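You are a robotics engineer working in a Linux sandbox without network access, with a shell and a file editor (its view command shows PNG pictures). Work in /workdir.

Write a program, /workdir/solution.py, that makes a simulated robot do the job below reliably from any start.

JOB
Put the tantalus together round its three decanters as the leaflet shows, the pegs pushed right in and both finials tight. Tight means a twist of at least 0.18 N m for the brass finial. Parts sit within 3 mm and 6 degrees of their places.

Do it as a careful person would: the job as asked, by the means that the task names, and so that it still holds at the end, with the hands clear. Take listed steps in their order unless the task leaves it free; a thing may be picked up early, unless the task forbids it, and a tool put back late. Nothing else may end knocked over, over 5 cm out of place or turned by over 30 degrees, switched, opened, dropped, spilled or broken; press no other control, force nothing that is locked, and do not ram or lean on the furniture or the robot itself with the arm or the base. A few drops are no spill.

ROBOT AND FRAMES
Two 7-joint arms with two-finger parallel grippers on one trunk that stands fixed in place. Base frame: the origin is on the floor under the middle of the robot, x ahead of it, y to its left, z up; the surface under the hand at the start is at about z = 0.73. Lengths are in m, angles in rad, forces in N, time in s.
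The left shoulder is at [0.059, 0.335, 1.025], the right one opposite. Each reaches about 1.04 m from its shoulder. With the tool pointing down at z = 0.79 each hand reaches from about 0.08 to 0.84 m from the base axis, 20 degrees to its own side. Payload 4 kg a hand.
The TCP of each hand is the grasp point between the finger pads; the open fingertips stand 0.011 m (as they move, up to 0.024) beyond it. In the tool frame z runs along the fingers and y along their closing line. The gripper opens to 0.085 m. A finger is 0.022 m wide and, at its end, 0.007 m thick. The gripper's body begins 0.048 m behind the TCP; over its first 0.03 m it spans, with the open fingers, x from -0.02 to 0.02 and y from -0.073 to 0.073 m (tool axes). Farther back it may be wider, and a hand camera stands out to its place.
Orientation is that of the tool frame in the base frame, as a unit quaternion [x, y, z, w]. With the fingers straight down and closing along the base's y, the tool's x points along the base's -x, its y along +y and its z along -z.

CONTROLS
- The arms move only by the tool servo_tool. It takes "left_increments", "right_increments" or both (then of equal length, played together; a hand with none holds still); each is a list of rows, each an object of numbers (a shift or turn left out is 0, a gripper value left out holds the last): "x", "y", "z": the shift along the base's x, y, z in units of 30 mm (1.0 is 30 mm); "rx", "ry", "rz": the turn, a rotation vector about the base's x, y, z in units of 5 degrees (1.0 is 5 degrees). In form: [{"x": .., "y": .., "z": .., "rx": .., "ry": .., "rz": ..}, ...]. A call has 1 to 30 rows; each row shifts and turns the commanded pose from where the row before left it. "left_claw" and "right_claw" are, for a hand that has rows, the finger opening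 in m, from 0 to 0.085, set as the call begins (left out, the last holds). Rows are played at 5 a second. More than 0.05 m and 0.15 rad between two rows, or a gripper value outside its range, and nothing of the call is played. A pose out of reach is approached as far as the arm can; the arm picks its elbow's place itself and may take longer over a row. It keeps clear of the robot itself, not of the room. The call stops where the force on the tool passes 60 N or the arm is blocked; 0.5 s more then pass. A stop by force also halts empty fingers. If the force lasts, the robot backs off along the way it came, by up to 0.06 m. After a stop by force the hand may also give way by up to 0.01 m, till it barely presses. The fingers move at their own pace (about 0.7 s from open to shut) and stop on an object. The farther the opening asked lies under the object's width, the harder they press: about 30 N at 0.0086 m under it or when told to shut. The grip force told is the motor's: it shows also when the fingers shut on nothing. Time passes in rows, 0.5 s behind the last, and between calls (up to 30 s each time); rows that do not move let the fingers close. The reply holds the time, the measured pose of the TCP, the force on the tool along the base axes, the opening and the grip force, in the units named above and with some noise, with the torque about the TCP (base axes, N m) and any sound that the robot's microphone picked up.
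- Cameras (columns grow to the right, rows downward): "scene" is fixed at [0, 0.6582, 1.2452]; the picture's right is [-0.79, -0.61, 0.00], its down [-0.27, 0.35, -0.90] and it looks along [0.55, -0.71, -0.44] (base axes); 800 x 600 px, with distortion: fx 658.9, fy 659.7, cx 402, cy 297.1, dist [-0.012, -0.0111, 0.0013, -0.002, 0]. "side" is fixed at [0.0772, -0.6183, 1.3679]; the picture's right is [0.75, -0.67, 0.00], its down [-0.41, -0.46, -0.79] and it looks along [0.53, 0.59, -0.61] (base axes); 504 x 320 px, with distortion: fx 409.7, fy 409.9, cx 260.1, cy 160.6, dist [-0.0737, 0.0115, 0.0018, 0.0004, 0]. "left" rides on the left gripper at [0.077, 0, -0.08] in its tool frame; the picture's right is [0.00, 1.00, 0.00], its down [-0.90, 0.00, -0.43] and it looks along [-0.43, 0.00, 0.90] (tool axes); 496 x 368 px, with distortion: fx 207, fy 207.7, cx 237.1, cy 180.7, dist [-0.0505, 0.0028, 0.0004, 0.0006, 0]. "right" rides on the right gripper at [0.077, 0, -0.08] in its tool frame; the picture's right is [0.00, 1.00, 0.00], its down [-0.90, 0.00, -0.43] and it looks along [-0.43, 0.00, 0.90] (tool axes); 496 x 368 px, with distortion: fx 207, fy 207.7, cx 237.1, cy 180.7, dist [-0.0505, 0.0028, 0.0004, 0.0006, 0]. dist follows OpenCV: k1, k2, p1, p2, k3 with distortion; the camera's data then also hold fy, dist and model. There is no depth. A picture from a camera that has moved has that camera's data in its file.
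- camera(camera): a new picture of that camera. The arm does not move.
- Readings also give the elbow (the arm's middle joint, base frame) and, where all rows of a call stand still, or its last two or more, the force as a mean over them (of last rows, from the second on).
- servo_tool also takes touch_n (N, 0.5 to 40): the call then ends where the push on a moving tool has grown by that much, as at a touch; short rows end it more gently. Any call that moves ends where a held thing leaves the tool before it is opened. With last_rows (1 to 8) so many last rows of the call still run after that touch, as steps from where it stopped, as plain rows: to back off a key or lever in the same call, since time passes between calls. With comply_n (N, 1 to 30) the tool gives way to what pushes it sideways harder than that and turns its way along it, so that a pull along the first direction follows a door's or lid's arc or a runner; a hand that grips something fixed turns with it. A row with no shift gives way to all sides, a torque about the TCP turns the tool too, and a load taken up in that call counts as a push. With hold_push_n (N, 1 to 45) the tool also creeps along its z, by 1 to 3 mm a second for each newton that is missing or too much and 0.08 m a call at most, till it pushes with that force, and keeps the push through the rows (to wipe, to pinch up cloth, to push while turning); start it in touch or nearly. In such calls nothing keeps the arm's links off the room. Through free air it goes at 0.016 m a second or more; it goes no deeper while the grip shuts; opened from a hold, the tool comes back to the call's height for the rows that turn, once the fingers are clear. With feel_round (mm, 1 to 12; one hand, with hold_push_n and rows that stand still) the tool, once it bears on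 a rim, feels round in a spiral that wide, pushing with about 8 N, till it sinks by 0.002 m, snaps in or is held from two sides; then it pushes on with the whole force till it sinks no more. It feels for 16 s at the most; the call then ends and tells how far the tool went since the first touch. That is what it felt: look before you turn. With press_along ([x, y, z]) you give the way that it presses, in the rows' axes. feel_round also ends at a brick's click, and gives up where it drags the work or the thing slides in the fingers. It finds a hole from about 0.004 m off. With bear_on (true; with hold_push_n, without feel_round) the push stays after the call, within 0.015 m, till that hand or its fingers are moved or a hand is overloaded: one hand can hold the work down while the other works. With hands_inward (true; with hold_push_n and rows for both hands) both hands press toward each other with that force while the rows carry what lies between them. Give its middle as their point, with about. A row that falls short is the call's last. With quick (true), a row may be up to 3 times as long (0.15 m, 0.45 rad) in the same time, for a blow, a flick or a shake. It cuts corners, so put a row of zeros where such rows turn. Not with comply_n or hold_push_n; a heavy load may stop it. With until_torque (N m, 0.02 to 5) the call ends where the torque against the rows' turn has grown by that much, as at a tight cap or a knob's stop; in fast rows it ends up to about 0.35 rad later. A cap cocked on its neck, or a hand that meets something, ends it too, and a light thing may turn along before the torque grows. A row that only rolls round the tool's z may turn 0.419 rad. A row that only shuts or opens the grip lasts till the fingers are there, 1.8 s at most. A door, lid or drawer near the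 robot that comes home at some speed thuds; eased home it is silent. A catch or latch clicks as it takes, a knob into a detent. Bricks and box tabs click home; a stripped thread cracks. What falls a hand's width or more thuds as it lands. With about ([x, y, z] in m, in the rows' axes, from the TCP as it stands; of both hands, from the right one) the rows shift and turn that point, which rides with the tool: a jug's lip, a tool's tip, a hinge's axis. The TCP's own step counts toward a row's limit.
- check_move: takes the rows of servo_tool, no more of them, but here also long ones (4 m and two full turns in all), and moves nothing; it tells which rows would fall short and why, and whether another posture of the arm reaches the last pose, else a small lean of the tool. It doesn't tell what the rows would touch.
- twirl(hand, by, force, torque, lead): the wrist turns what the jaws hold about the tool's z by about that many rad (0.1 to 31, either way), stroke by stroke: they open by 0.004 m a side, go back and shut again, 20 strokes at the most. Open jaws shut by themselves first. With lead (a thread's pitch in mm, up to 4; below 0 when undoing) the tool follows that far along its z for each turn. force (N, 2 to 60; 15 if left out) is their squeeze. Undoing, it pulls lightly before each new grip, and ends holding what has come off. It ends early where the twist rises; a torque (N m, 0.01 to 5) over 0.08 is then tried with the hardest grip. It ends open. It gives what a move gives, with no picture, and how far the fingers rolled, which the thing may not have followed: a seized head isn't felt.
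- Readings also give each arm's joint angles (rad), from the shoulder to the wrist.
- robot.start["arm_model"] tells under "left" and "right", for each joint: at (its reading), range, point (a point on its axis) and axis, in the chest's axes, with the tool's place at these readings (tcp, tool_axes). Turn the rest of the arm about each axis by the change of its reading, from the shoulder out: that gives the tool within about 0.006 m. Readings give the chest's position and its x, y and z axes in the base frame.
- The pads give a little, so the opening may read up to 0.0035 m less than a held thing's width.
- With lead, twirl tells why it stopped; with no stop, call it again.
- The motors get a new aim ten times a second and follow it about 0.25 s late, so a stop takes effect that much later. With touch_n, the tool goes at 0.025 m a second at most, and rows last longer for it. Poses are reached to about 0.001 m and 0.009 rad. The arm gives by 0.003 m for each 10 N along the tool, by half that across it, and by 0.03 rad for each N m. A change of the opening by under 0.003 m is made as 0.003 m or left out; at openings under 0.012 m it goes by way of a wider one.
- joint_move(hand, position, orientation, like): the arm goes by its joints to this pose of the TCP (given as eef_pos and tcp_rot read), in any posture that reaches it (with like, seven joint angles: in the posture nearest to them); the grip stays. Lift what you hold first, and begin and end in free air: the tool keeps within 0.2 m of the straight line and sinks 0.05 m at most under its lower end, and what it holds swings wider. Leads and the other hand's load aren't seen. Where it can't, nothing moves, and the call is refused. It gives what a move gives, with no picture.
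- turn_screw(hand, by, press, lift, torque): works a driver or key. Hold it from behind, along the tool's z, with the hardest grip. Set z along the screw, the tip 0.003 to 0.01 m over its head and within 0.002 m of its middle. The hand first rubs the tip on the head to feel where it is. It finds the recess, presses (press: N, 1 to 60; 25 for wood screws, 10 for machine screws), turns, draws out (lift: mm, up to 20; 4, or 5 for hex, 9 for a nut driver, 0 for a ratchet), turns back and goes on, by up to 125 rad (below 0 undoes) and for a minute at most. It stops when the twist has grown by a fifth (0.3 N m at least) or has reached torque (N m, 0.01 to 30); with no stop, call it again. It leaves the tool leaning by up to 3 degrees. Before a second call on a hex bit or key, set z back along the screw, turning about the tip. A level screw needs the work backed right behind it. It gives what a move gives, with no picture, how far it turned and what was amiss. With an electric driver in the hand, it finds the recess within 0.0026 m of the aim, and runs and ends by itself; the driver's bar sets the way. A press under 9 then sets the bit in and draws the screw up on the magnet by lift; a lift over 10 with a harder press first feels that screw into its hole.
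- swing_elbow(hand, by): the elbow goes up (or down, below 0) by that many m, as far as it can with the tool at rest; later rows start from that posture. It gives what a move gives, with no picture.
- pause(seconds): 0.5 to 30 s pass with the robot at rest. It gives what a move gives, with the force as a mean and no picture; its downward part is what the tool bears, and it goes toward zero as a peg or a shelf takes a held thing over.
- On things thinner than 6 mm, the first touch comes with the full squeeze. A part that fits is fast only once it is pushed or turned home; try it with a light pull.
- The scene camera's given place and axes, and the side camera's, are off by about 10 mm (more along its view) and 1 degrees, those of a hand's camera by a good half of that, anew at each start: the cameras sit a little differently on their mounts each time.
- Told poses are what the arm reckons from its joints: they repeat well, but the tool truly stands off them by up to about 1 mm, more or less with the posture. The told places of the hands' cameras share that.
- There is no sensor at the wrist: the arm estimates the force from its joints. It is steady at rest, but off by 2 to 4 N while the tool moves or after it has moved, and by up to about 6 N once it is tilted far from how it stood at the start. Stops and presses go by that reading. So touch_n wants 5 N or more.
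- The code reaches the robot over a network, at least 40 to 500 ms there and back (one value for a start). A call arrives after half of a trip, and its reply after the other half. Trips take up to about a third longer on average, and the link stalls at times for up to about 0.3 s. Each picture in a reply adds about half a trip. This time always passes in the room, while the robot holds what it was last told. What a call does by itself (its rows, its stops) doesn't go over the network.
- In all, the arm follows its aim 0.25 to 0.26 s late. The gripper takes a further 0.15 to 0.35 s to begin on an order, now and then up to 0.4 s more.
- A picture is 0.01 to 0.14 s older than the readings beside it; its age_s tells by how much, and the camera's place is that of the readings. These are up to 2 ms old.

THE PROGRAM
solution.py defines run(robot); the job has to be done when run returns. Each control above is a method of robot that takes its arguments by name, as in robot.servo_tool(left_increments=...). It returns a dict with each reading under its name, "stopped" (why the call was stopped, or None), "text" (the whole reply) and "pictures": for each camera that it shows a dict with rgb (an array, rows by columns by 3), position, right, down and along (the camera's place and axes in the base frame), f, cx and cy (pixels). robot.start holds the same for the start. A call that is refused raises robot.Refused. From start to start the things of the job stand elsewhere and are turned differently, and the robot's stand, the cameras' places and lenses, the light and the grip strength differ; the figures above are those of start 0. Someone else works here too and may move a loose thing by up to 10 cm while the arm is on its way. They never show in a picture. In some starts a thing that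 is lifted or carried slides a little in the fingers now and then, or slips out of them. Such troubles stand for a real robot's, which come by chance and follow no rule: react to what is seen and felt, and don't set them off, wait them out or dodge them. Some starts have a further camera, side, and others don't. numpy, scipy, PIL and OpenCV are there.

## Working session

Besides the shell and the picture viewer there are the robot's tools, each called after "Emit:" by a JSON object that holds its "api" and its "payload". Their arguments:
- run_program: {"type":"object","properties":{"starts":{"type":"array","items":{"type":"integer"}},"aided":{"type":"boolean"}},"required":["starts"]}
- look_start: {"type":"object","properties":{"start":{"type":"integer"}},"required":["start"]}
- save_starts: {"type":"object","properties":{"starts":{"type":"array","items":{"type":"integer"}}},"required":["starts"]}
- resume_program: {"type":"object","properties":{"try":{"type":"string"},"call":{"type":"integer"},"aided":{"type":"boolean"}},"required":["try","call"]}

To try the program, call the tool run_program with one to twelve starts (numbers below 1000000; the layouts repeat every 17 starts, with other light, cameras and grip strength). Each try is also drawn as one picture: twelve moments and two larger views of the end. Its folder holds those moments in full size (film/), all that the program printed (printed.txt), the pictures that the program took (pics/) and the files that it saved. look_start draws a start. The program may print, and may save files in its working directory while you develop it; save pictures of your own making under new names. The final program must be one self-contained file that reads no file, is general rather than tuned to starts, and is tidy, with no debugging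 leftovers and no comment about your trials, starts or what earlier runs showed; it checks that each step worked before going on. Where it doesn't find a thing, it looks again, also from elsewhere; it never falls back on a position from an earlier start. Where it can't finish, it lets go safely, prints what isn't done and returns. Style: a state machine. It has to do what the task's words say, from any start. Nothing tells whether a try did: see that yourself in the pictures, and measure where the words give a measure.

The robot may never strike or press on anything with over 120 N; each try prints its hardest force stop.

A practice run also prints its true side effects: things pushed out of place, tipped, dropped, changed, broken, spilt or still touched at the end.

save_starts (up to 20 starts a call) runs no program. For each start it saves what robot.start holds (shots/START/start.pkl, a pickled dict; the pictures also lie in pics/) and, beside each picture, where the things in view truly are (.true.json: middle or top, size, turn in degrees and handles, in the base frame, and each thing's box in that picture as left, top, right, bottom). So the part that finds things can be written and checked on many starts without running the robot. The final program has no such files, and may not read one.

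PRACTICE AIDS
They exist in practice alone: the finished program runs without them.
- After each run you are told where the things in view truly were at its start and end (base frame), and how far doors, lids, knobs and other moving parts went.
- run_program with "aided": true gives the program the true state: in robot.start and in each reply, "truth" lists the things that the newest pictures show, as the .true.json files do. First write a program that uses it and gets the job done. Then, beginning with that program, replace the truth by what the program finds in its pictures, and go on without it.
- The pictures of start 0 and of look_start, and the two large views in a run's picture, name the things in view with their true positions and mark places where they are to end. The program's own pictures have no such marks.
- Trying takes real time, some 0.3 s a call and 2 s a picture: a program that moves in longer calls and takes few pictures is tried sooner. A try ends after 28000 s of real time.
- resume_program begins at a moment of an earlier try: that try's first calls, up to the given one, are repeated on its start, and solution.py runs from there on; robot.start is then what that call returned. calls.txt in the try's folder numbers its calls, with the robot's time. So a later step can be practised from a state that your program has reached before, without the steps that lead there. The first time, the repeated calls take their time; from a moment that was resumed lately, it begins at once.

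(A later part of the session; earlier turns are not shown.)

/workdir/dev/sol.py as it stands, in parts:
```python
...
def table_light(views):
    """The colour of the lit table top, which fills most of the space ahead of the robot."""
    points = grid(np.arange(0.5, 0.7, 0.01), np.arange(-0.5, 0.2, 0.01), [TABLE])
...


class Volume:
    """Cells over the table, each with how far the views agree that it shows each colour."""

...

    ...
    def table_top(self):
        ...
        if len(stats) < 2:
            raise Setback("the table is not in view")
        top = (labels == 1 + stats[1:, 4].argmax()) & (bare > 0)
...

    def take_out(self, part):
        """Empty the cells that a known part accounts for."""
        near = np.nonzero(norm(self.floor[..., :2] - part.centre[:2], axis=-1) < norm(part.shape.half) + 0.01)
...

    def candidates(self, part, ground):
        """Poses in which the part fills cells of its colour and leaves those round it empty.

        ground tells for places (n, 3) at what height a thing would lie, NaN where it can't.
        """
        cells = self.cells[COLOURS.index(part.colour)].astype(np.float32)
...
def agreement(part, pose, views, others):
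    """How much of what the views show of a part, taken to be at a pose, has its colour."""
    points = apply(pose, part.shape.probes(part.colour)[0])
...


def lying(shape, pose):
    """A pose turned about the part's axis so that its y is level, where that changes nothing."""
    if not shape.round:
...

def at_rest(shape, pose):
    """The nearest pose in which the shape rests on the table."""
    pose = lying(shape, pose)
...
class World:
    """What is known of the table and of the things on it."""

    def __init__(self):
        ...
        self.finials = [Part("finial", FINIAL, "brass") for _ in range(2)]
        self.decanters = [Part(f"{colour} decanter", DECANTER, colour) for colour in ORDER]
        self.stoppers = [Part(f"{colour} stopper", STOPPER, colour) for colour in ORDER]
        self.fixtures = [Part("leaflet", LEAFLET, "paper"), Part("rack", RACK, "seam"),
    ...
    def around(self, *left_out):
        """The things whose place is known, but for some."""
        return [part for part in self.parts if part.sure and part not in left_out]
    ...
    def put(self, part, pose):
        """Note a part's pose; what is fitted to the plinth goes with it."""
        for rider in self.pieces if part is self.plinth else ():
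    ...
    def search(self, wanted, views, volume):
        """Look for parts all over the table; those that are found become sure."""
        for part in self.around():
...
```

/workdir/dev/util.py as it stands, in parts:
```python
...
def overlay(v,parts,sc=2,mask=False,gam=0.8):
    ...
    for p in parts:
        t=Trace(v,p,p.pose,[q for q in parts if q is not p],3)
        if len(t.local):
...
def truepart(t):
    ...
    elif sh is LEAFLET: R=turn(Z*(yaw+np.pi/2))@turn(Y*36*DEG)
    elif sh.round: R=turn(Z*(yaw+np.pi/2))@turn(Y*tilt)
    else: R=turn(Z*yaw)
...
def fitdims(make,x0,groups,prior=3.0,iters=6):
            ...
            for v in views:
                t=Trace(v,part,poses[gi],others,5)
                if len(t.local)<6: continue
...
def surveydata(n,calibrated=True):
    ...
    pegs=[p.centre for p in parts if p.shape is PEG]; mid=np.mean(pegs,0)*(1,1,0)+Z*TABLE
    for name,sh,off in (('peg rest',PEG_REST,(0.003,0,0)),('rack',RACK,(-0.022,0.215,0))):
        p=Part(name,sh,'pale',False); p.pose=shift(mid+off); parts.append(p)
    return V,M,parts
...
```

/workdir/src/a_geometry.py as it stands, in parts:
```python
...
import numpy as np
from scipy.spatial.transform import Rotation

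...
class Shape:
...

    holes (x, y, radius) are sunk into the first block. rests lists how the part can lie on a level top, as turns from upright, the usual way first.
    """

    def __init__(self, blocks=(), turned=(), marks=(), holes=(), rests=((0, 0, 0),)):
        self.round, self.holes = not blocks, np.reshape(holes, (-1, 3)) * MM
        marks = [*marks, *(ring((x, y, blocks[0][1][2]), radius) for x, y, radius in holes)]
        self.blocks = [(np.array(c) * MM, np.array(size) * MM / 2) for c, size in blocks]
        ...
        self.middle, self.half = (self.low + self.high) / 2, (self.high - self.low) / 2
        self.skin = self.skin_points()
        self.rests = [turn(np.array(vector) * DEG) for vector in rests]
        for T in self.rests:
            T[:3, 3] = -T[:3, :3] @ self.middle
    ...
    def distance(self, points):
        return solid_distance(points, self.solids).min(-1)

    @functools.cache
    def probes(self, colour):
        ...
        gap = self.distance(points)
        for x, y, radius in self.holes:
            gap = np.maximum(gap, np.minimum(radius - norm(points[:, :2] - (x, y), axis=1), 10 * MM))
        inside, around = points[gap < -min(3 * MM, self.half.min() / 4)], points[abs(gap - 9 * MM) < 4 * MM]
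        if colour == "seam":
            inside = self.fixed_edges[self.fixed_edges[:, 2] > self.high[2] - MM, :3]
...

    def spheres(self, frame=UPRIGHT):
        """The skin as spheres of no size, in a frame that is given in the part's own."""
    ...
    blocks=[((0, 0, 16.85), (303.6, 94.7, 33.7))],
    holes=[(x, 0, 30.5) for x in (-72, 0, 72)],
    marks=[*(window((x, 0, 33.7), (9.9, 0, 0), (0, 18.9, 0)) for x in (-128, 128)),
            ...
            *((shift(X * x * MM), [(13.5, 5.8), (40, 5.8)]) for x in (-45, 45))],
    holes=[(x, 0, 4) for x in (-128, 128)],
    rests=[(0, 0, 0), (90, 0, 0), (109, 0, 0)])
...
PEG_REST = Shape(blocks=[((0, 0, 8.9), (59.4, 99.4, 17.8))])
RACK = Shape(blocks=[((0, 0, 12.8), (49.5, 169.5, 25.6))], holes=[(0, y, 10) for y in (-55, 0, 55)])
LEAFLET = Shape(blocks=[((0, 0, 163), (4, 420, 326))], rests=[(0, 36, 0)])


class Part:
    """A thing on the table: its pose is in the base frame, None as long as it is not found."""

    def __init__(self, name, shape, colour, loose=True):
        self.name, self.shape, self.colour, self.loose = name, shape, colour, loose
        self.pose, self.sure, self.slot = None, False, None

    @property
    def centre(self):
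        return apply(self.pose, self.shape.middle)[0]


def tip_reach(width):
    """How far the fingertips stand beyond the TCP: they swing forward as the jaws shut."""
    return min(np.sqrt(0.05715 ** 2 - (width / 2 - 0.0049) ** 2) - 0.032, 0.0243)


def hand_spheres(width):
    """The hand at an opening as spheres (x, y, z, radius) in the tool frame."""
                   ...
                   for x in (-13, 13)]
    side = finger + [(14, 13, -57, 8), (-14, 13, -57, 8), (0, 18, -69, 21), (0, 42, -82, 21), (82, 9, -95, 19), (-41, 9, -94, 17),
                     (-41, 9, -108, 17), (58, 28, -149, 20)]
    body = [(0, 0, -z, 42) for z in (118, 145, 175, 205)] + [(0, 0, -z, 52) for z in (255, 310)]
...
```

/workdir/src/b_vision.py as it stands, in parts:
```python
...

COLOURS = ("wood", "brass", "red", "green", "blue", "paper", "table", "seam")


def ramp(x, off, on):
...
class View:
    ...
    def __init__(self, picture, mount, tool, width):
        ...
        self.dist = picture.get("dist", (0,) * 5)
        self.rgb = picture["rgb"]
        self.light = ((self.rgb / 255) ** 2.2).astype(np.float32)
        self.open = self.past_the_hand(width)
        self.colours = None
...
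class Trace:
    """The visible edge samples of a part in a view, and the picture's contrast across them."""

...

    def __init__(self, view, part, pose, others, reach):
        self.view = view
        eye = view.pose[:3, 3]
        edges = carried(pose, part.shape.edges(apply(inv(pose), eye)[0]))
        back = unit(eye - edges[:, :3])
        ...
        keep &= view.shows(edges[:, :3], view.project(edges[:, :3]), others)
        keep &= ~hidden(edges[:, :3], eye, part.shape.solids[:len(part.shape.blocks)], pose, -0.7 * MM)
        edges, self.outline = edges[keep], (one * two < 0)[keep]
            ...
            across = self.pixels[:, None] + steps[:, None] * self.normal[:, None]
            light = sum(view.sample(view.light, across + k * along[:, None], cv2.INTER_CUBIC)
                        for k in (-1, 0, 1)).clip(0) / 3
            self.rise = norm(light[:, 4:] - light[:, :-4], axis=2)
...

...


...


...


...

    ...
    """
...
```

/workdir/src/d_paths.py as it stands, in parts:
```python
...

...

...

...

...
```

View /workdir/view/a.png

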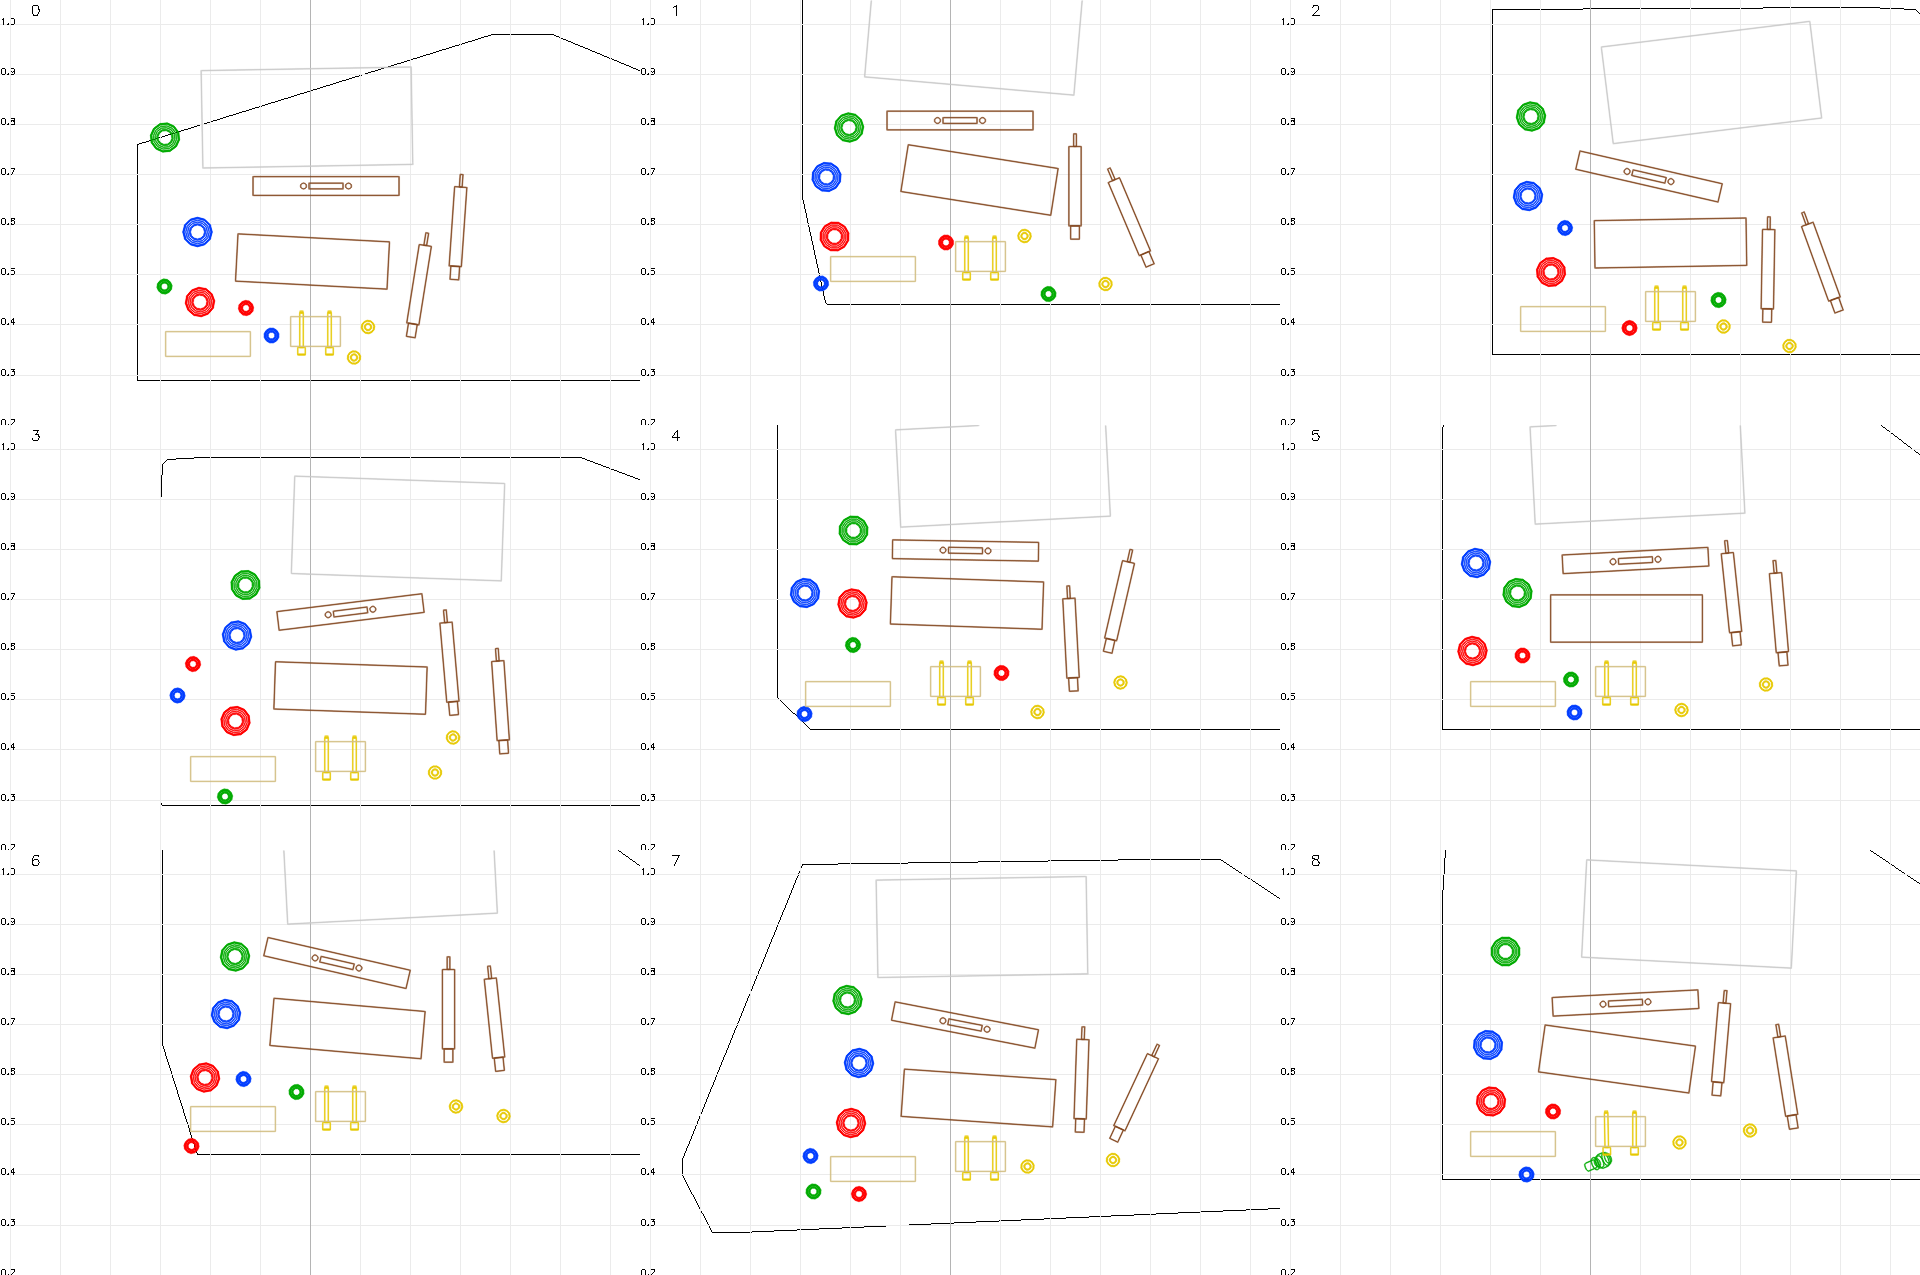

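View /workdir/view/b.png

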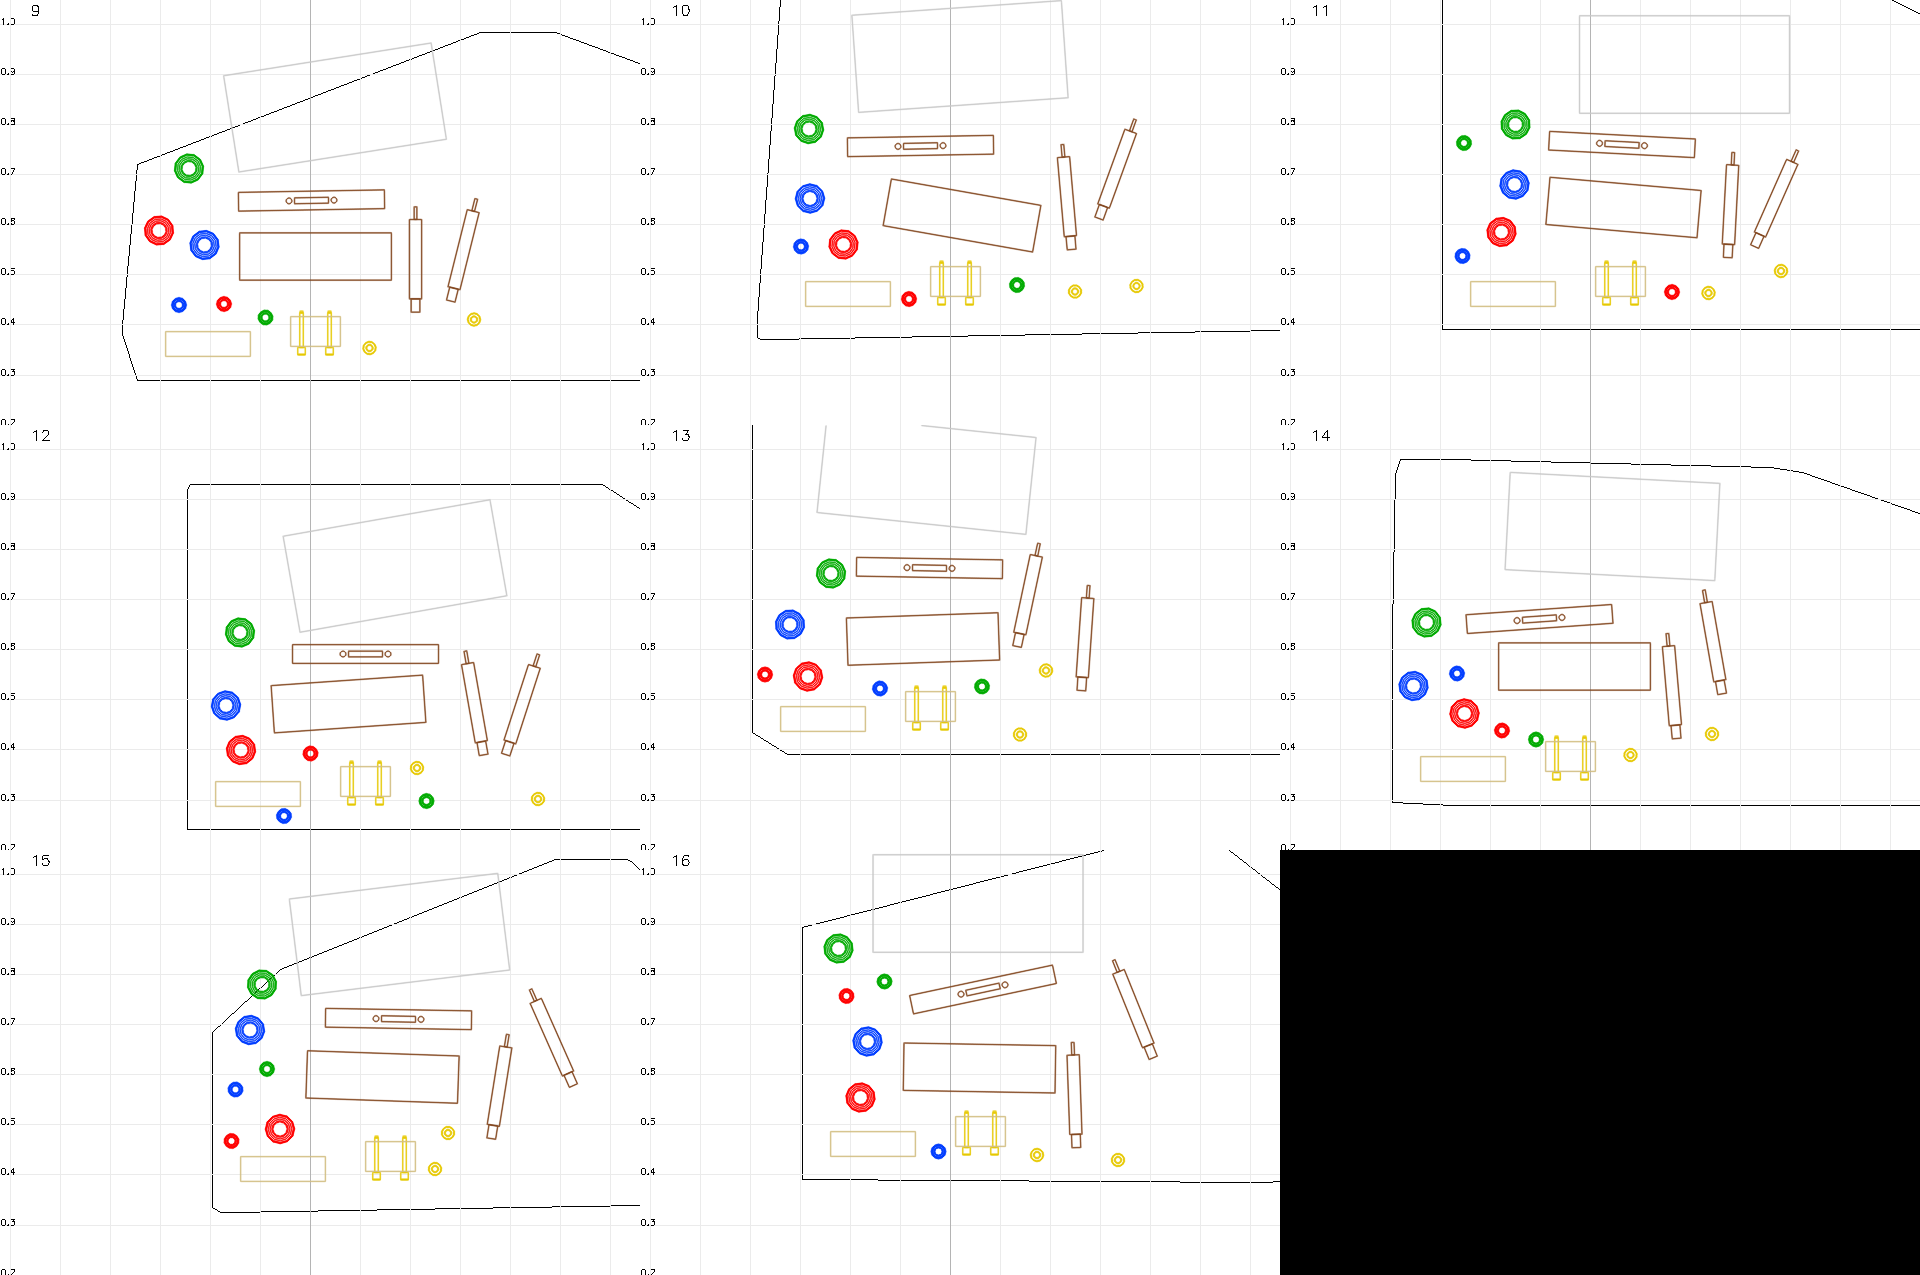

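```bash
cd /workdir && python3 - <<'EOF'
import re
p='src/a_geometry.py'; s=open(p).read()
s=s.replace('''    holes (x, y, radius) are sunk into the first block. rests lists how the part can lie on a level top, as turns from upright, the usual way first.
''','''    holes (x, y, radius, height of the floor) are sunk into the first block. rests lists how
    the part can lie on a level top, as turns from upright, the usual way first.
''')
s=s.replace('''np.reshape(holes, (-1, 3)) * MM
        marks = [*marks, *(ring((x, y, blocks[0][1][2]), radius) for x, y, radius in holes)]''','''np.reshape(holes, (-1, 4)) * MM
        marks = [*marks, *(ring((x, y, blocks[0][1][2]), radius) for x, y, radius, _ in holes)]''')
s=s.replace('''        return solid_distance(points, self.solids).min(-1)
''','''        gap = solid_distance(points, self.solids).min(-1)
        for x, y, radius, floor in self.holes:
            inside = radius - np.hypot(points[..., 0] - x, points[..., 1] - y)
            gap = np.maximum(gap, np.minimum(inside, points[..., 2] - floor))
        return gap
''')
s=s.replace('''        for x, y, radius in self.holes:
            gap = np.maximum(gap, np.minimum(radius - norm(points[:, :2] - (x, y), axis=1), 10 * MM))
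        inside, around = points[gap < -min(3 * MM, self.half.min() / 4)], points[abs(gap - 9 * MM) < 4 * MM]
''','''        for x, y, radius, _ in self.holes:
            gap[norm(points[:, :2] - (x, y), axis=1) < radius] = 9 * MM
        inside = points[gap < -min(3 * MM, self.half.min() / 4)]
        around = points[abs(gap - 9 * MM) < 4 * MM]
''')
s=s.replace("holes=[(x, 0, 30.5) for x in (-72, 0, 72)]","holes=[(x, 0, 30.5, 20) for x in (-72, 0, 72)]")
s=s.replace("holes=[(x, 0, 4) for x in (-128, 128)]","holes=[(x, 0, 4, -4) for x in (-128, 128)]")
s=s.replace("RACK = Shape(blocks=[((0, 0, 12.8), (49.5, 169.5, 25.6))], holes=[(0, y, 10) for y in (-55, 0, 55)])","RACK = Shape(blocks=[((0, 0, 12.8), (49.5, 169.5, 25.6))],\n             holes=[(0, y, 10, 15) for y in (-55, 0, 55)])")
s=s.replace('''        self.skin = self.skin_points()
''','''        self.skin = self.skin_points()
        self.spins = turn(np.outer(np.arange(0, 360, 15 if self.round else 180) * DEG, Z))
''')
s=s.replace('''    def spheres(self, frame=UPRIGHT):''','''    def like(self, pose, model):
        """A pose spun about the part's axis, as far as that changes nothing, to be like another."""
        R = pose[:3, :3].T @ model[:3, :3]
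        angle = np.arctan2(R[1, 0] - R[0, 1], R[0, 0] + R[1, 1])
        return pose @ turn(Z * (angle if self.round else np.pi * round(angle / np.pi)))

    def spheres(self, frame=UPRIGHT):''')
s=s.replace('''    def __init__(self, name, shape, colour, loose=True):
        self.name, self.shape, self.colour, self.loose = name, shape, colour, loose
        self.pose, self.sure, self.slot = None, False, None
''','''    def __init__(self, name, shape, colour=None, pose=None):
        self.name, self.shape, self.colour, self.pose = name, shape, colour, pose
        self.sure, self.slot = False, None
''')
s=s.replace('''    side = finger + [(14, 13, -57, 8), (-14, 13, -57, 8), (0, 18, -69, 21), (0, 42, -82, 21), (82, 9, -95, 19), (-41, 9, -94, 17),
                     (-41, 9, -108, 17), (58, 28, -149, 20)]''','''    side = finger + [(14, 13, -57, 8), (-14, 13, -57, 8), (0, 18, -69, 21), (0, 42, -82, 21),
                     (82, 9, -95, 19), (-41, 9, -94, 17), (-41, 9, -108, 17), (58, 28, -149, 20)]''')
s=s.replace('''def hand_spheres(width):''','''@functools.lru_cache(64)
def hand_spheres(width):''')
s=s.replace('''LEAFLET = Shape(blocks=[((0, 0, 163), (4, 420, 326))], rests=[(0, 36, 0)])
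''','''LEAFLET = Shape(blocks=[((0, 0, 163), (4, 420, 326))], rests=[(0, 36, 0)])
HAND = Shape(
    blocks=[((0, 0, -8), (24, 70, 64)), ((0, 0, -65), (44, 146, 70)), ((70, 0, -125), (60, 90, 90))],
    turned=[(UPRIGHT, [(-360, 50), (-90, 50)])])
''')
open(p,'w').write(s)

p='src/b_vision.py'; s=open(p).read()
s=s.replace('''        self.light = ((self.rgb / 255) ** 2.2).astype(np.float32)
''','')
s=s.replace('''    @property
    def pose(self):
        return self.told @ self.mount
''','''    @property
    def light(self):
        return cv2.LUT(self.rgb, LINEAR)

    @property
    def pose(self):
        return self.told @ self.mount
''')
s=s.replace('''self.rgb = picture["rgb"]''','''self.rgb = np.ascontiguousarray(picture["rgb"], np.uint8)''')
s=s.replace('''"table", "seam")
''','''"table", "seam")
LINEAR = np.linspace(0, 1, 256, dtype=np.float32) ** 2.2
''')
s=s.replace('''            light = sum(view.sample(view.light, across + k * along[:, None], cv2.INTER_CUBIC)
''','''            image = view.light
            light = sum(view.sample(image, across + k * along[:, None], cv2.INTER_CUBIC)
''')
open(p,'w').write(s)
EOF
cat > src/c_search.py <<'EOF'


# ---------------------------------------------------------------- finding the parts

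CORNER, CELL, CELLS = np.array([0.1, -0.9, TABLE]), np.array([5, 5, 8]) * MM, (220, 300, 19)
FLOOR = (CORNER + CELL * grid(*map(np.arange, CELLS[:2]), [0])).reshape(*CELLS[:2], 3)


def to_cells(points):
    """The indices of the floor cells under points."""
    cells = np.round((points[..., :2] - CORNER[:2]) / CELL[:2]).astype(int)
    return tuple(np.moveaxis(cells.clip(0, np.array(CELLS[:2]) - 1), -1, 0))


def footprints(parts):
    """The mask of the floor cells that lie under parts."""
    mask = np.zeros(CELLS[:2], np.uint8)
    for part in parts:
        rows, columns = to_cells(apply(part.pose, part.shape.skin))
        cv2.fillConvexPoly(mask, cv2.convexHull(np.c_[columns, rows].astype(np.int32)), 1)
    return mask


def table_light(views):
    """The colour of the lit table top, which fills most of the space ahead of the robot."""
    points = grid(np.arange(0.5, 0.7, 0.01), np.arange(-0.5, 0.2, 0.01), [TABLE])
    found = []
    for view in views:
        pixels = view.project(points)
        found.append(view.sample(view.light, pixels[None])[0][view.shows(points, pixels)])
    found = np.vstack(found)
    return np.median(found[found[:, 1] >= np.median(found[:, 1])], axis=0)


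class Volume:
    """Cells over the table, each with how far the views agree that it shows each colour."""

    def __init__(self, views):
        self.cells = np.zeros((len(COLOURS), *CELLS), np.float16)
        for k in range(CELLS[2]):
            layer = FLOOR + Z * k * CELL[2]
            total = sum(view.sample(view.colours, view.project(layer), cv2.INTER_NEAREST)
                        / np.float32(255) for view in views)
            self.cells[..., k] = np.moveaxis(total[..., :-1] / (total[..., -1:] + 0.3), -1, 0)

    def bare_table(self):
        """The mask of the floor cells in which the table top itself was seen."""
        bare = (self.cells[COLOURS.index("table"), :, :, 0] > 0.6).astype(np.uint8)
        bare = cv2.morphologyEx(bare, cv2.MORPH_OPEN, np.ones((5, 5)))
        _, labels, stats, _ = cv2.connectedComponentsWithStats(cv2.dilate(bare, np.ones((9, 9))))
        if len(stats) < 2:
            raise Setback("the table is not in view")
        return bare * (labels == 1 + stats[1:, 4].argmax())

    def take_out(self, part):
        """Empty the cells that a known part accounts for."""
        near = norm(FLOOR[..., :2] - part.centre[:2], axis=-1) < norm(part.shape.half) + 0.01
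        points = FLOOR[near][:, None] + np.outer(np.arange(CELLS[2]) * CELL[2], Z)
        free = part.shape.distance(apply(inv(part.pose), points)) > 4 * MM
        self.cells[COLOURS.index(part.colour)][near] *= free

    def candidates(self, part, ground):
        """Poses in which the part fills cells of its colour and leaves those round it empty.

        ground tells for each floor cell at what height a thing would lie, below 0 for nowhere.
        """
        cells = self.cells[COLOURS.index(part.colour)].astype(np.float32)
        strides = np.array(cells.strides) // cells.itemsize
        reach = np.ones([2 * int(part.shape.half.min() / CELL[0] + 1) + 1] * 2)
        low = cv2.dilate(cells[..., :7].max(-1), reach) > 0.25
        likely = (cells[..., 12] > 0.15 if part.shape is LEAFLET else low) & (ground >= 0)
        places = FLOOR[likely] + np.outer(ground[likely], Z)
        starts = np.round((places - CORNER) / CELL).astype(int) @ strides

        def scores(which, probes):
            filled, spilt = (cells.take(starts[which, None] + p, mode="clip") for p in probes)
            return filled.mean(1) - spilt.mean(1)

        found = []
        for number, rest in enumerate(part.shape.rests):
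            points = [apply(rest, p) for p in part.shape.probes(part.colour)]
            points = [p[(p[:, 2] > -3 * MM) & (p[:, 2] < 0.14)] for p in points]
            count = int(np.clip(norm(points[0][:, :2], axis=1).max() / (2 * MM), 16, 90))
            for heading in headings(part.shape, rest, count):
                probes = [np.round(apply(heading, p) / CELL).astype(int) @ strides for p in points]
                best = np.argsort(-scores(slice(None), [p[::7] for p in probes]))[:150]
                for score, k in sorted(zip(scores(best, probes), best), reverse=True)[:20]:
                    found.append((score * (0.85 if number else 1), number, places[k], heading @ rest))
        chosen = []
        for score, number, place, way in sorted(found, key=lambda entry: -entry[0])[:400]:
            if score > 0.1 and not any(n == number and norm(p - place) < 0.03
                                       and w[:, 2] @ way[:, 2] > 0 for _, n, p, w in chosen):
                chosen.append((score, number, place, way))
        return [(score, shift(place) @ way) for score, _, place, way in chosen[:5]
                if score > 0.7 * chosen[0][0]]


def headings(shape, rest, count):
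    """Turns about the vertical; a round part that stands on end needs but one."""
    count = 1 if shape.round and abs(rest[2, 2]) > 0.99 else count
    return turn(np.outer(np.arange(count) * 2 * np.pi / count, Z))


def agreement(part, pose, views, others):
    """How much of what the views show of a part, taken to be at a pose, has its colour."""
    points = apply(pose, part.shape.probes(part.colour)[0])
    total = np.zeros(len(COLOURS) + 1)
    for view in views:
        pixels = view.project(points)
        seen = view.shows(points, pixels, others)
        total += view.sample(view.colours, pixels[None], cv2.INTER_NEAREST)[0][seen].sum(0) / 255
    return total[COLOURS.index(part.colour)] / (total[-1] + 2)


def lying(shape, pose):
    """A pose turned about the part's axis so that its y is level, where that changes nothing."""
    if not shape.round:
        return pose
    level = np.cross(Z, pose[:3, 2]) if abs(pose[2, 2]) < 0.99 else Y - pose[:3, 2] * pose[1, 2]
    result = pose.copy()
    result[:3, :2] = np.c_[np.cross(unit(level), pose[:3, 2]), unit(level)]
    return result


def at_rest(shape, pose):
    """The nearest pose in which the shape rests on the table."""
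    pose = lying(shape, pose)
    rests = [rest @ spin for rest in shape.rests for spin in (UPRIGHT, turn(Z * np.pi))]
    rest = max(rests, key=lambda T: T[2, :3] @ pose[2, :3])
    level = pose[:3, :3] @ rest[:3, :3].T
    heading = np.arctan2(level[1, 0] - level[0, 1], level[0, 0] + level[1, 1])
    return shift([*apply(pose, shape.middle)[0, :2], TABLE]) @ turn(Z * heading) @ rest


def resting(shape, pose):
    """Whether a pose is one in which the shape rests on the table."""
    return stride(between(shape.like(at_rest(shape, pose), pose), pose)) < MM


def stride(steps):
    """How far any point of a hand or a part moves, roughly, for shifts and turns."""
    return norm(steps[..., :3], axis=-1) + 0.15 * norm(steps[..., 3:], axis=-1)


ORDER = ("green", "red", "blue")
PROPPED = doubt((15, 15, 4, 4, 4, 8))
FOUND = 0.3


class World:
    """What is known of the table and of the things on it."""

    def __init__(self):
        self.plinth, self.bar = Part("plinth", PLINTH, "wood"), Part("bar", BAR, "wood")
        self.posts = [Part("post", POST, "wood") for _ in range(2)]
        self.pegs = [Part("peg", PEG, "brass") for _ in range(2)]
        self.finials = [Part("finial", FINIAL, "brass") for _ in range(2)]
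        self.decanters = [Part(f"{colour} decanter", DECANTER, colour) for colour in ORDER]
        self.stoppers = [Part(f"{colour} stopper", STOPPER, colour) for colour in ORDER]
        self.fixtures = [Part("leaflet", LEAFLET, "paper"), Part("rack", RACK, "seam"),
                         Part("peg rest", PEG_REST, "seam")]
        self.pieces = [self.bar, *self.posts, *self.decanters, *self.stoppers,
                       *self.finials, *self.pegs]
        self.parts = [self.plinth, *self.fixtures, *self.pieces]
        self.table = np.zeros(CELLS[:2], np.uint8)

    def around(self, *left_out):
        """The things whose place is known, but for some."""
        return [part for part in self.parts if part.sure and part not in left_out]

    def loose(self):
        return [part for part in self.pieces if part.sure and not part.slot]

    def clearance(self, parts):
        """For each floor cell, the distance to parts, to unknown things and to the table's rim."""
        free = np.pad(self.table & (1 - footprints(parts)), 1)
        return cv2.distanceTransform(free, cv2.DIST_L2, 5)[1:-1, 1:-1] * CELL[0]

    def ground(self):
        """For each floor cell the height at which a thing would lie there, -1 for nowhere."""
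        column, row, columns, rows = cv2.boundingRect(cv2.dilate(self.table, np.ones((9, 9))))
        heights = np.full(CELLS[:2], -1.0)
        heights[row:row + rows, column:column + columns] = 0
        for part in self.around():
            over = part.shape.distance(apply(inv(part.pose), FLOOR + 5 * MM * Z)) < 0
            heights[over] = part.shape.high[2] if part.shape in (PLINTH, RACK, PEG_REST) else -1
            for x, y, radius, floor in part.shape.holes if part is self.plinth else ():
                heights[norm(FLOOR - apply(part.pose, np.array([x, y, 0])), axis=-1) < radius] = floor
        return heights

    def put(self, part, pose):
        """Note a part's pose; what is fitted to the plinth goes with it."""
        for rider in self.pieces if part is self.plinth else ():
            if rider.slot:
                rider.pose = pose @ inv(part.pose) @ rider.pose
        part.pose, part.sure = pose, True

    def best_views(self, part, pose, views, count=5):
        """The views that show the most of a part at a pose."""
        points, others = apply(pose, part.shape.probes(part.colour)[0][::4]), self.around(part)
        return sorted(views, key=lambda view: -view.shows(points, view.project(points), others).mean()
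                      / norm(view.pose[:3, 3] - points.mean(0)))[:count]

    def refit(self, part, pose, views, reach=8, firmness=None, mounts=()):
        """Fit a part from a pose on; gives the new pose and how well it matches, up to 1."""
        others = self.around(part)
        flat = firmness is None and resting(part.shape, pose)
        firmness = ON_TABLE if flat else PROPPED if firmness is None else firmness
        pose, share = fit_edges(views, part.shape, pose, firmness, others, reach, mounts)
        pose = at_rest(part.shape, pose) if flat else lying(part.shape, pose)
        return pose, np.sqrt(share * agreement(part, pose, views, others))

    def search(self, wanted, views, volume):
        """Look for parts all over the table; those that are found become sure."""
        for part in self.around():
            volume.take_out(part)
        for part in wanted:
            found = []
            for score, pose in volume.candidates(part, self.ground()):
                near = self.best_views(part, pose, views)
                pose, quality = self.refit(part, self.refit(part, pose, near)[0], near, 4)
                found.append((quality * score ** 0.5, quality, pose))
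            _, quality, pose = max(found, key=lambda entry: entry[0], default=(0, 0, None))
            if quality > FOUND:
                if part is self.plinth and pose[0, 1] < 0:
                    pose = pose @ turn(Z * np.pi)
                self.put(part, pose)
                volume.take_out(part)
EOF
python3 - <<'EOF'
p='/workdir/src/b_vision.py'; s=open(p).read()
i=s.index('Fit = namedtuple')
s=s[:i]+'''def doubt(sizes, axes=UPRIGHT):
    """How firmly a pose is known, from its likely errors (mm, degrees) along some axes."""
    both = np.kron(np.eye(2), axes[:3, :3])
    return both @ np.diag(1 / (np.array(sizes) * np.repeat((MM, DEG), 3)) ** 2) @ both.T


ON_TABLE, MOUNTED = doubt((15, 15, 0.5, 0.15, 0.15, 8)), doubt((5, 5, 7, 0.6, 0.6, 0.6))


def fit_edges(views, shape, pose, firmness, others, reach, mounts=()):
    """Lay a shape on the edges in the views, up to reach pixels from where a pose puts it.

    The camera mounts that are listed are corrected along the way. Gives the pose and the
    share of the shape's edges that were found.
    """
    back = shift(-shape.middle)
    now = first = pose @ inv(back)
    size, swell = 7 + 6 * len(mounts), 0.0
    spreads = [s for s in (2.5, 2.0, 1.5, 1.2, 1.0) if s <= reach]
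    for spread in spreads:
        sliding = spread == spreads[0] and reach > 3
        matches = []
        for view in views:
            trace = Trace(view, shape, now @ back, others, reach + 3 if sliding else 5)
            if len(trace.local) >= 6:
                offset, weight = trace.match(spread, trace.best_slide(reach) if sliding else (0, 0))
                matches.append((view, trace, trace.pixels + offset[:, None] * trace.normal, weight))
        for again in range(3):
            H, g = np.zeros((size, size)), np.zeros(size)
            hits = samples = 0
            for view, trace, target, weight in matches:
                P = apply(now @ back, trace.local)
                pixels = view.project(P + np.r_[np.zeros((1, 3)), 1e-5 * np.eye(3)][:, None])
                across = ((pixels - target) * trace.normal).sum(-1)
                error, slope = across[0] + swell * trace.outline, (across[1:] - across[0]).T / 1e-5
                J = np.zeros((len(P), size))
                J[:, :7] = np.c_[slope, np.cross(P - now[:3, 3], slope), trace.outline]
                for k, mount in enumerate(mounts):
                    if mount is view.mount:
                        lever, axes = np.cross(P - view.pose[:3, 3], slope), view.told[:3, :3]
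                        J[:, 7 + 6 * k:13 + 6 * k] = -np.c_[slope @ axes, lever @ axes]
                scale = reach if sliding and not again else 0.45 * spread
                trust = weight / (1 + (error / scale) ** 2) / (0.15 + 0.01 * len(P))
                H += J.T @ (J * trust[:, None])
                g += J.T @ (trust * error)
                hits += ((weight > 0.2) & (abs(error) < 0.8)).sum()
                samples += len(P)
            prior = block_diag(firmness, 1 / 0.4 ** 2, *(MOUNTED for _ in mounts))
            strayed = np.hstack([between(first, now), swell, *(between(UPRIGHT, m) for m in mounts)])
            step = -np.linalg.solve(H + prior, g + prior @ strayed)
            now, swell = moved(now, step[:6]), swell + step[6]
            for mount, motion in zip(mounts, step[7:].reshape(-1, 6)):
                mount[:] = moved(mount, motion)
    return now @ back, hits / max(samples, 1)
'''
s=s.replace('''    def __init__(self, view, part, pose, others, reach):
        self.view = view
''','''    def __init__(self, view, shape, pose, others, reach):
''').replace("part.shape.edges(apply(inv(pose), eye)[0])","shape.edges(apply(inv(pose), eye)[0])").replace("part.shape.solids[:len(part.shape.blocks)]","shape.solids[:len(shape.blocks)]")
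s=s.replace("The visible edge samples of a part in a view","The visible edge samples of a shape in a view")
open(p,'w').write(s)
p='/workdir/src/a_geometry.py'; s=open(p).read()
s=s.replace("from scipy.spatial.transform import Rotation","from scipy.linalg import block_diag\nfrom scipy.spatial.transform import Rotation")
open(p,'w').write(s)
p='/workdir/src/d_paths.py'; s=open(p).read()
a=s.index('def gaps('); b=s.index('def waypoints(')
s=s[:a]+'''def headroom(spheres, tools):
    """For each tool pose, how far the spheres that it carries stay over the table."""
    return (tools[..., 2, :3] @ spheres[:, :3].T - spheres[:, 3]).min(-1) + tools[..., 2, 3] - TABLE


def gaps(spheres, tools, obstacles):
    """For each tool pose the least gap, up to BERTH, between its spheres and the obstacles."""
    centres = apply(tools, spheres[:, :3]).reshape(-1, 3)
    radii = np.tile(spheres[:, 3], len(centres) // len(spheres))
    least = np.full(len(centres), BERTH)
    lows, highs = centres.T - radii - BERTH, centres.T + radii + BERTH
    for part in obstacles:
        skin = apply(part.pose, part.shape.skin)
        near = np.flatnonzero((lows[1] < skin[:, 1].max()) & (highs[1] > skin[:, 1].min())
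                              & (lows[0] < skin[:, 0].max()) & (highs[0] > skin[:, 0].min())
                              & (lows[2] < skin[:, 2].max()))
        if len(near):
            gap = part.shape.distance(apply(inv(part.pose), centres[near])) - radii[near]
            least[near] = np.minimum(least[near], gap)
    return least.reshape(*tools.shape[:-2], len(spheres)).min(-1)


def effort(hand, tools, ways, spheres, obstacles, least_gap=2.5 * MM):
    """The cost of tool poses from which the tool is also to go by each of some shifts.

    It grows where the arm is stretched or the room is tight, and is endless where it can't be done.
    """
    ways = [np.broadcast_to(way, tools.shape[:-2] + (3,)) for way in ways]
    states = to_states(hand, tools)
    ease = np.min([leeway(hand, states + np.concatenate([way, 0 * way], -1))
                   for way in (0 * ways[0], *ways)], axis=0)
    gap = np.where((ease > 0) & (headroom(spheres, tools) > 1.5 * MM), BERTH, -1)
    for way in (0 * ways[0], *ways, *(way / 2 for way in ways)):
        fine = gap > least_gap
        if fine.any():
            gap[fine] = np.minimum(gap[fine], gaps(spheres, shift(way[fine]) @ tools[fine], obstacles))
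    return np.where(gap > least_gap, 1.5 * (1 - ease) ** 2 + 2 * (1 - gap / BERTH) ** 4, np.inf)


'''+s[b:]
s=s.replace('''    end_gaps = gaps(spheres, to_poses(ends), obstacles)
    least_leeway = min(leeway(hand, start) - 0.02, 0)
''','''    least_leeway = min(leeway(hand, start) - 0.02, 0)

    def room(states):
        tools = to_poses(states)
        return np.minimum(gaps(spheres, tools, obstacles), headroom(spheres, tools))

    end_gaps = room(ends)
''').replace("gaps(spheres, to_poses(states[fine]), obstacles) >= wanted[fine]","room(states[fine]) >= wanted[fine]")
open(p,'w').write(s)
p='/workdir/dev/util.py'; s=open(p).read()
s=s.replace("t=Trace(v,p,p.pose,[q","t=Trace(v,p.shape,p.pose,[q").replace("Part(name,sh,'pale',False)","Part(name,sh,'seam')").replace("t=Trace(v,part,poses[gi],others,5)","t=Trace(v,part.shape,poses[gi],others,5)")
s=s.replace("elif sh.round: R=turn(Z*(yaw+np.pi/2))@turn(Y*tilt)","elif sh.round: R=turn(Z*(yaw-np.pi/2))@turn(Y*tilt)")
open(p,'w').write(s)
EOF
cd dev; cat > t10.py <<'EOF'
from util import *
verbose=len(sys.argv)>1
TB={}
for n in map(int,sys.argv[1:]) if verbose else range(17):
    V,M,truth=surveydata(n,False); colourviews(V); t=time.time(); out=[]
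    w=World(); W=[v for v in V if v.tag=='survey']; vol=Volume(W); w.table=vol.bare_table()
    c=vol.candidates(w.plinth,w.ground()); pose=c[0][1]
    pose=pose if pose[0,1]>0 else pose@turn(Z*np.pi)
    pose,q=w.refit(w.plinth,pose,W,12,mounts=list(M.values())); w.put(w.plinth,pose)
    print(n,'plinth',round(c[0][0],2),round(q,2),poseerr(w.plinth,pose,truth)[0],end=' ')
    vol=Volume(W); w.search(w.parts[1:],W,vol); print('t',round(time.time()-t,1))
    E0={p:poseerr(p,p.pose,truth) for p in w.parts if p.sure}
    TB[n]=vol.bare_table()|cv2.dilate(footprints([p for p in w.around() if p.shape is not LEAFLET]),np.ones((11,11)))
    pose,q=w.refit(w.plinth,pose,V,6,mounts=list(M.values())); w.put(w.plinth,pose)
    for p in w.parts:
        if not p.sure: print('    MISSING',p.name); continue
        pose,q=w.refit(p,p.pose,w.best_views(p,p.pose,V),5); w.put(p,pose); e=poseerr(p,pose,truth)
        if verbose or max(e[1],E0[p][1]/2)>(2.5 if p.shape is not LEAFLET else 8) or q<0.45: print('   ',p.name,E0[p][0],'->',e[0],round(q,2))
if not verbose: pickle.dump(TB,open('tables.pkl','wb'))
EOF
python3 t10.py
```

```text
0 plinth 0.43 0.81 [-0.4  0.6 -0.1] 0.1 t 15.7
    post [ 86.4 268.5  19.5] 80.6 -> [ 85.4 271.   18.3] 80.1 0.39
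    peg [0.  0.4 1.6] 1.7 -> [0.5 0.4 2.9] 2.4 0.89
    peg [0.3 0.4 1.7] 1.0 -> [0.5 0.1 3. ] 2.3 0.88
1 plinth 0.49 0.89 [-0.5  0.5 -0.1] 0.1 t 14.0
    peg [-23.2 -21.7 -10. ] 76.0 -> [-23.9 -20.5 -10. ] 83.1 0.63
    peg [267.8 341.2 -10. ] 132.0 -> [268.3 339.  -10. ] 130.2 0.27
2 plinth 0.51 0.83 [-0.5  0.1 -0.1] 0.2 t 13.7
    leaflet [ 3.6 -4.7  0. ] 0.4 -> [ 4.6 -7.7  0. ] 0.3 0.69
    finial [-1.5 -0.1 -1.3] 138.0 -> [-1.4 -0.8 -1.3] 138.0 0.79
3 plinth 0.44 0.78 [ 0.6 -0.2 -0.1] 0.1 t 13.6
    peg [-0.1 -0.7  0.6] 1.5 -> [0.9 0.3 4.5] 1.7 0.77
4 plinth 0.57 0.89 [-0.7  0.6 -0.1] 0.1 t 14.0
    finial [-0.4  1.3  0. ] 90.0 -> [-0.4  1.4  0. ] 90.0 0.65
    finial [ 0.7 -1.6 -1.3] 138.0 -> [ 0.  -0.8 -1.3] 138.0 0.86
    peg [-32.    0.6  27.8] 90.0 -> [-31.6   0.7  27.8] 90.0 0.4
5 plinth 0.62 0.88 [-0.7  0.3 -0.1] 0.4 t 13.9
    peg [-21.4 -22.3 -10. ] 67.4 -> [-18.1 -22.  -10. ] 71.4 0.59
    MISSING peg
6 plinth 0.54 0.88 [ 0.1 -0.1 -0.1] 0.3 t 13.6
    finial [-0.1 -1.  -1.3] 138.0 -> [ 0.6 -0.9 -1.3] 138.0 0.76
    finial [ 0.6 -0.6 -1.3] 138.0 -> [ 0.9 -0.4 -1.3] 138.0 0.7
    peg [316.3  25.1 -10. ] 110.4 -> [336.1  27.5 -10. ] 101.1 0.11
    peg [-25.5  18.7 -10. ] 88.4 -> [-21.6  20.5 -10. ] 88.8 0.51
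7 plinth 0.51 0.81 [ 0.4 -0.7 -0.1] 0.5 t 15.2
    peg [ 1.5 -1.2  1.7] 1.1 -> [-1.2 -0.5  1.2] 3.7 0.81
    peg [ 0.5 -0.8  2.7] 1.7 -> [-0.8 -0.4  3.1] 6.1 0.78
8 plinth 0.55 0.88 [ 0.8 -0.6 -0.1] 0.5 t 15.1
    green stopper [ 0.1 -0.2 -0.5] 41.5 -> [-0.1  0.  -0.5] 41.0 0.92
    finial [1.  0.3 0. ] 0.0 -> [2.7 2.6 0. ] 0.0 0.74
    peg [ 1.4 -0.  -5.4] 9.2 -> [ 0.1  0.2 -6.8] 11.2 0.85
9 plinth 0.44 0.81 [-0.  -0.  -0.1] 0.1 t 14.3
    finial [ -3.7 137.9   0. ] 90.0 -> [ -3.8 137.7   0. ] 90.0 0.6
    peg [  39.5 -324.9  -10. ] 69.0 -> [  39.5 -327.1  -10. ] 68.0 0.44
10 plinth 0.54 0.88 [ 0.   1.1 -0.1] 0.4 t 15.7
    peg [0.7 0.1 2.3] 1.8 -> [-1.2  0.5  1.8] 5.0 0.82
    peg [1.  0.  1.5] 1.2 -> [0.9 0.7 2.4] 2.4 0.87
11 plinth 0.56 0.88 [-0.5 -0.2 -0.1] 0.4 t 15.3
    peg rest [-0.4 20.3  0. ] 0.0 -> [-0.3 22.7  0. ] 0.0 0.32
    peg [  0.6   2.4 -10. ] 3.7 -> [  0.4   2.6 -10. ] 3.8 0.68
12 plinth 0.41 0.7 [ 0.1 -0.8 -0.1] 0.1 t 14.4
    leaflet [ 2.7 -6.9  0. ] 0.0 -> [ 4.7 -7.4  0. ] 0.3 0.62
    finial [ 0.4  0.9 -1.3] 138.0 -> [-0.6  1.1 -1.3] 138.0 0.76
    peg [ 0.2 -0.1  2.5] 3.5 -> [-0.5 -0.7  1.8] 2.5 0.93
    peg [-0.2  0.   1. ] 2.4 -> [-0.9 -0.7  1.6] 3.9 0.81
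13 plinth 0.6 0.88 [ 0.1 -0.3 -0.1] 0.2 t 17.9
    peg [-26.4  20.1 -10. ] 89.6 -> [-26.3  20.4 -10. ] 89.5 0.66
    peg [296.2  39.1 -10. ] 88.7 -> [296.5  39.6 -10. ] 87.0 0.0
14 plinth 0.47 0.84 [ 0.4  0.5 -0.1] 0.3 t 15.3
    post [ 67.9 115.6  34. ] 96.4 -> [ 70.  115.7  33.9] 96.0 0.4
    finial [-0.5  0.3 -1.3] 138.0 -> [-0.2  1.3 -1.3] 138.0 0.87
    peg [1.  0.3 2.3] 1.2 -> [0.2 0.5 2.6] 3.0 0.86
15 plinth 0.47 0.86 [-0.1 -0.6 -0.1] 0.4 t 16.6
    peg rest [-19.1 179.7   9.8] 2.4 -> [-19.2 179.7   9.8] 1.0 0.49
    finial [-12.1 121.7   0. ] 90.0 -> [-12.  124.1   0. ] 90.0 0.47
    peg [ -0.6  -3.2 -10. ] 3.6 -> [ -5.   -1.7 -10. ] 3.6 0.68
    peg [ 50.3 -84.1  27.8] 90.0 -> [ 50.5 -85.7  27.8] 90.0 0.46
16 plinth 0.52 0.88 [-0.7 -0.  -0.1] 0.0 t 14.7
    peg rest [ -1. -17.   0.] 0.1 -> [ -0.7 -16.9   0. ] 0.1 0.33
    finial [-0.9  1.3  1.2] 48.0 -> [-1.1  1.2  1.2] 48.0 0.59
    peg [-26.8 -18.8 -10. ] 90.5 -> [-26.2 -17.5 -10. ] 96.1 0.18
    peg [-21.6  22.8 -10. ] 75.3 -> [-18.5  25.9 -10. ] 62.6 0.62
```

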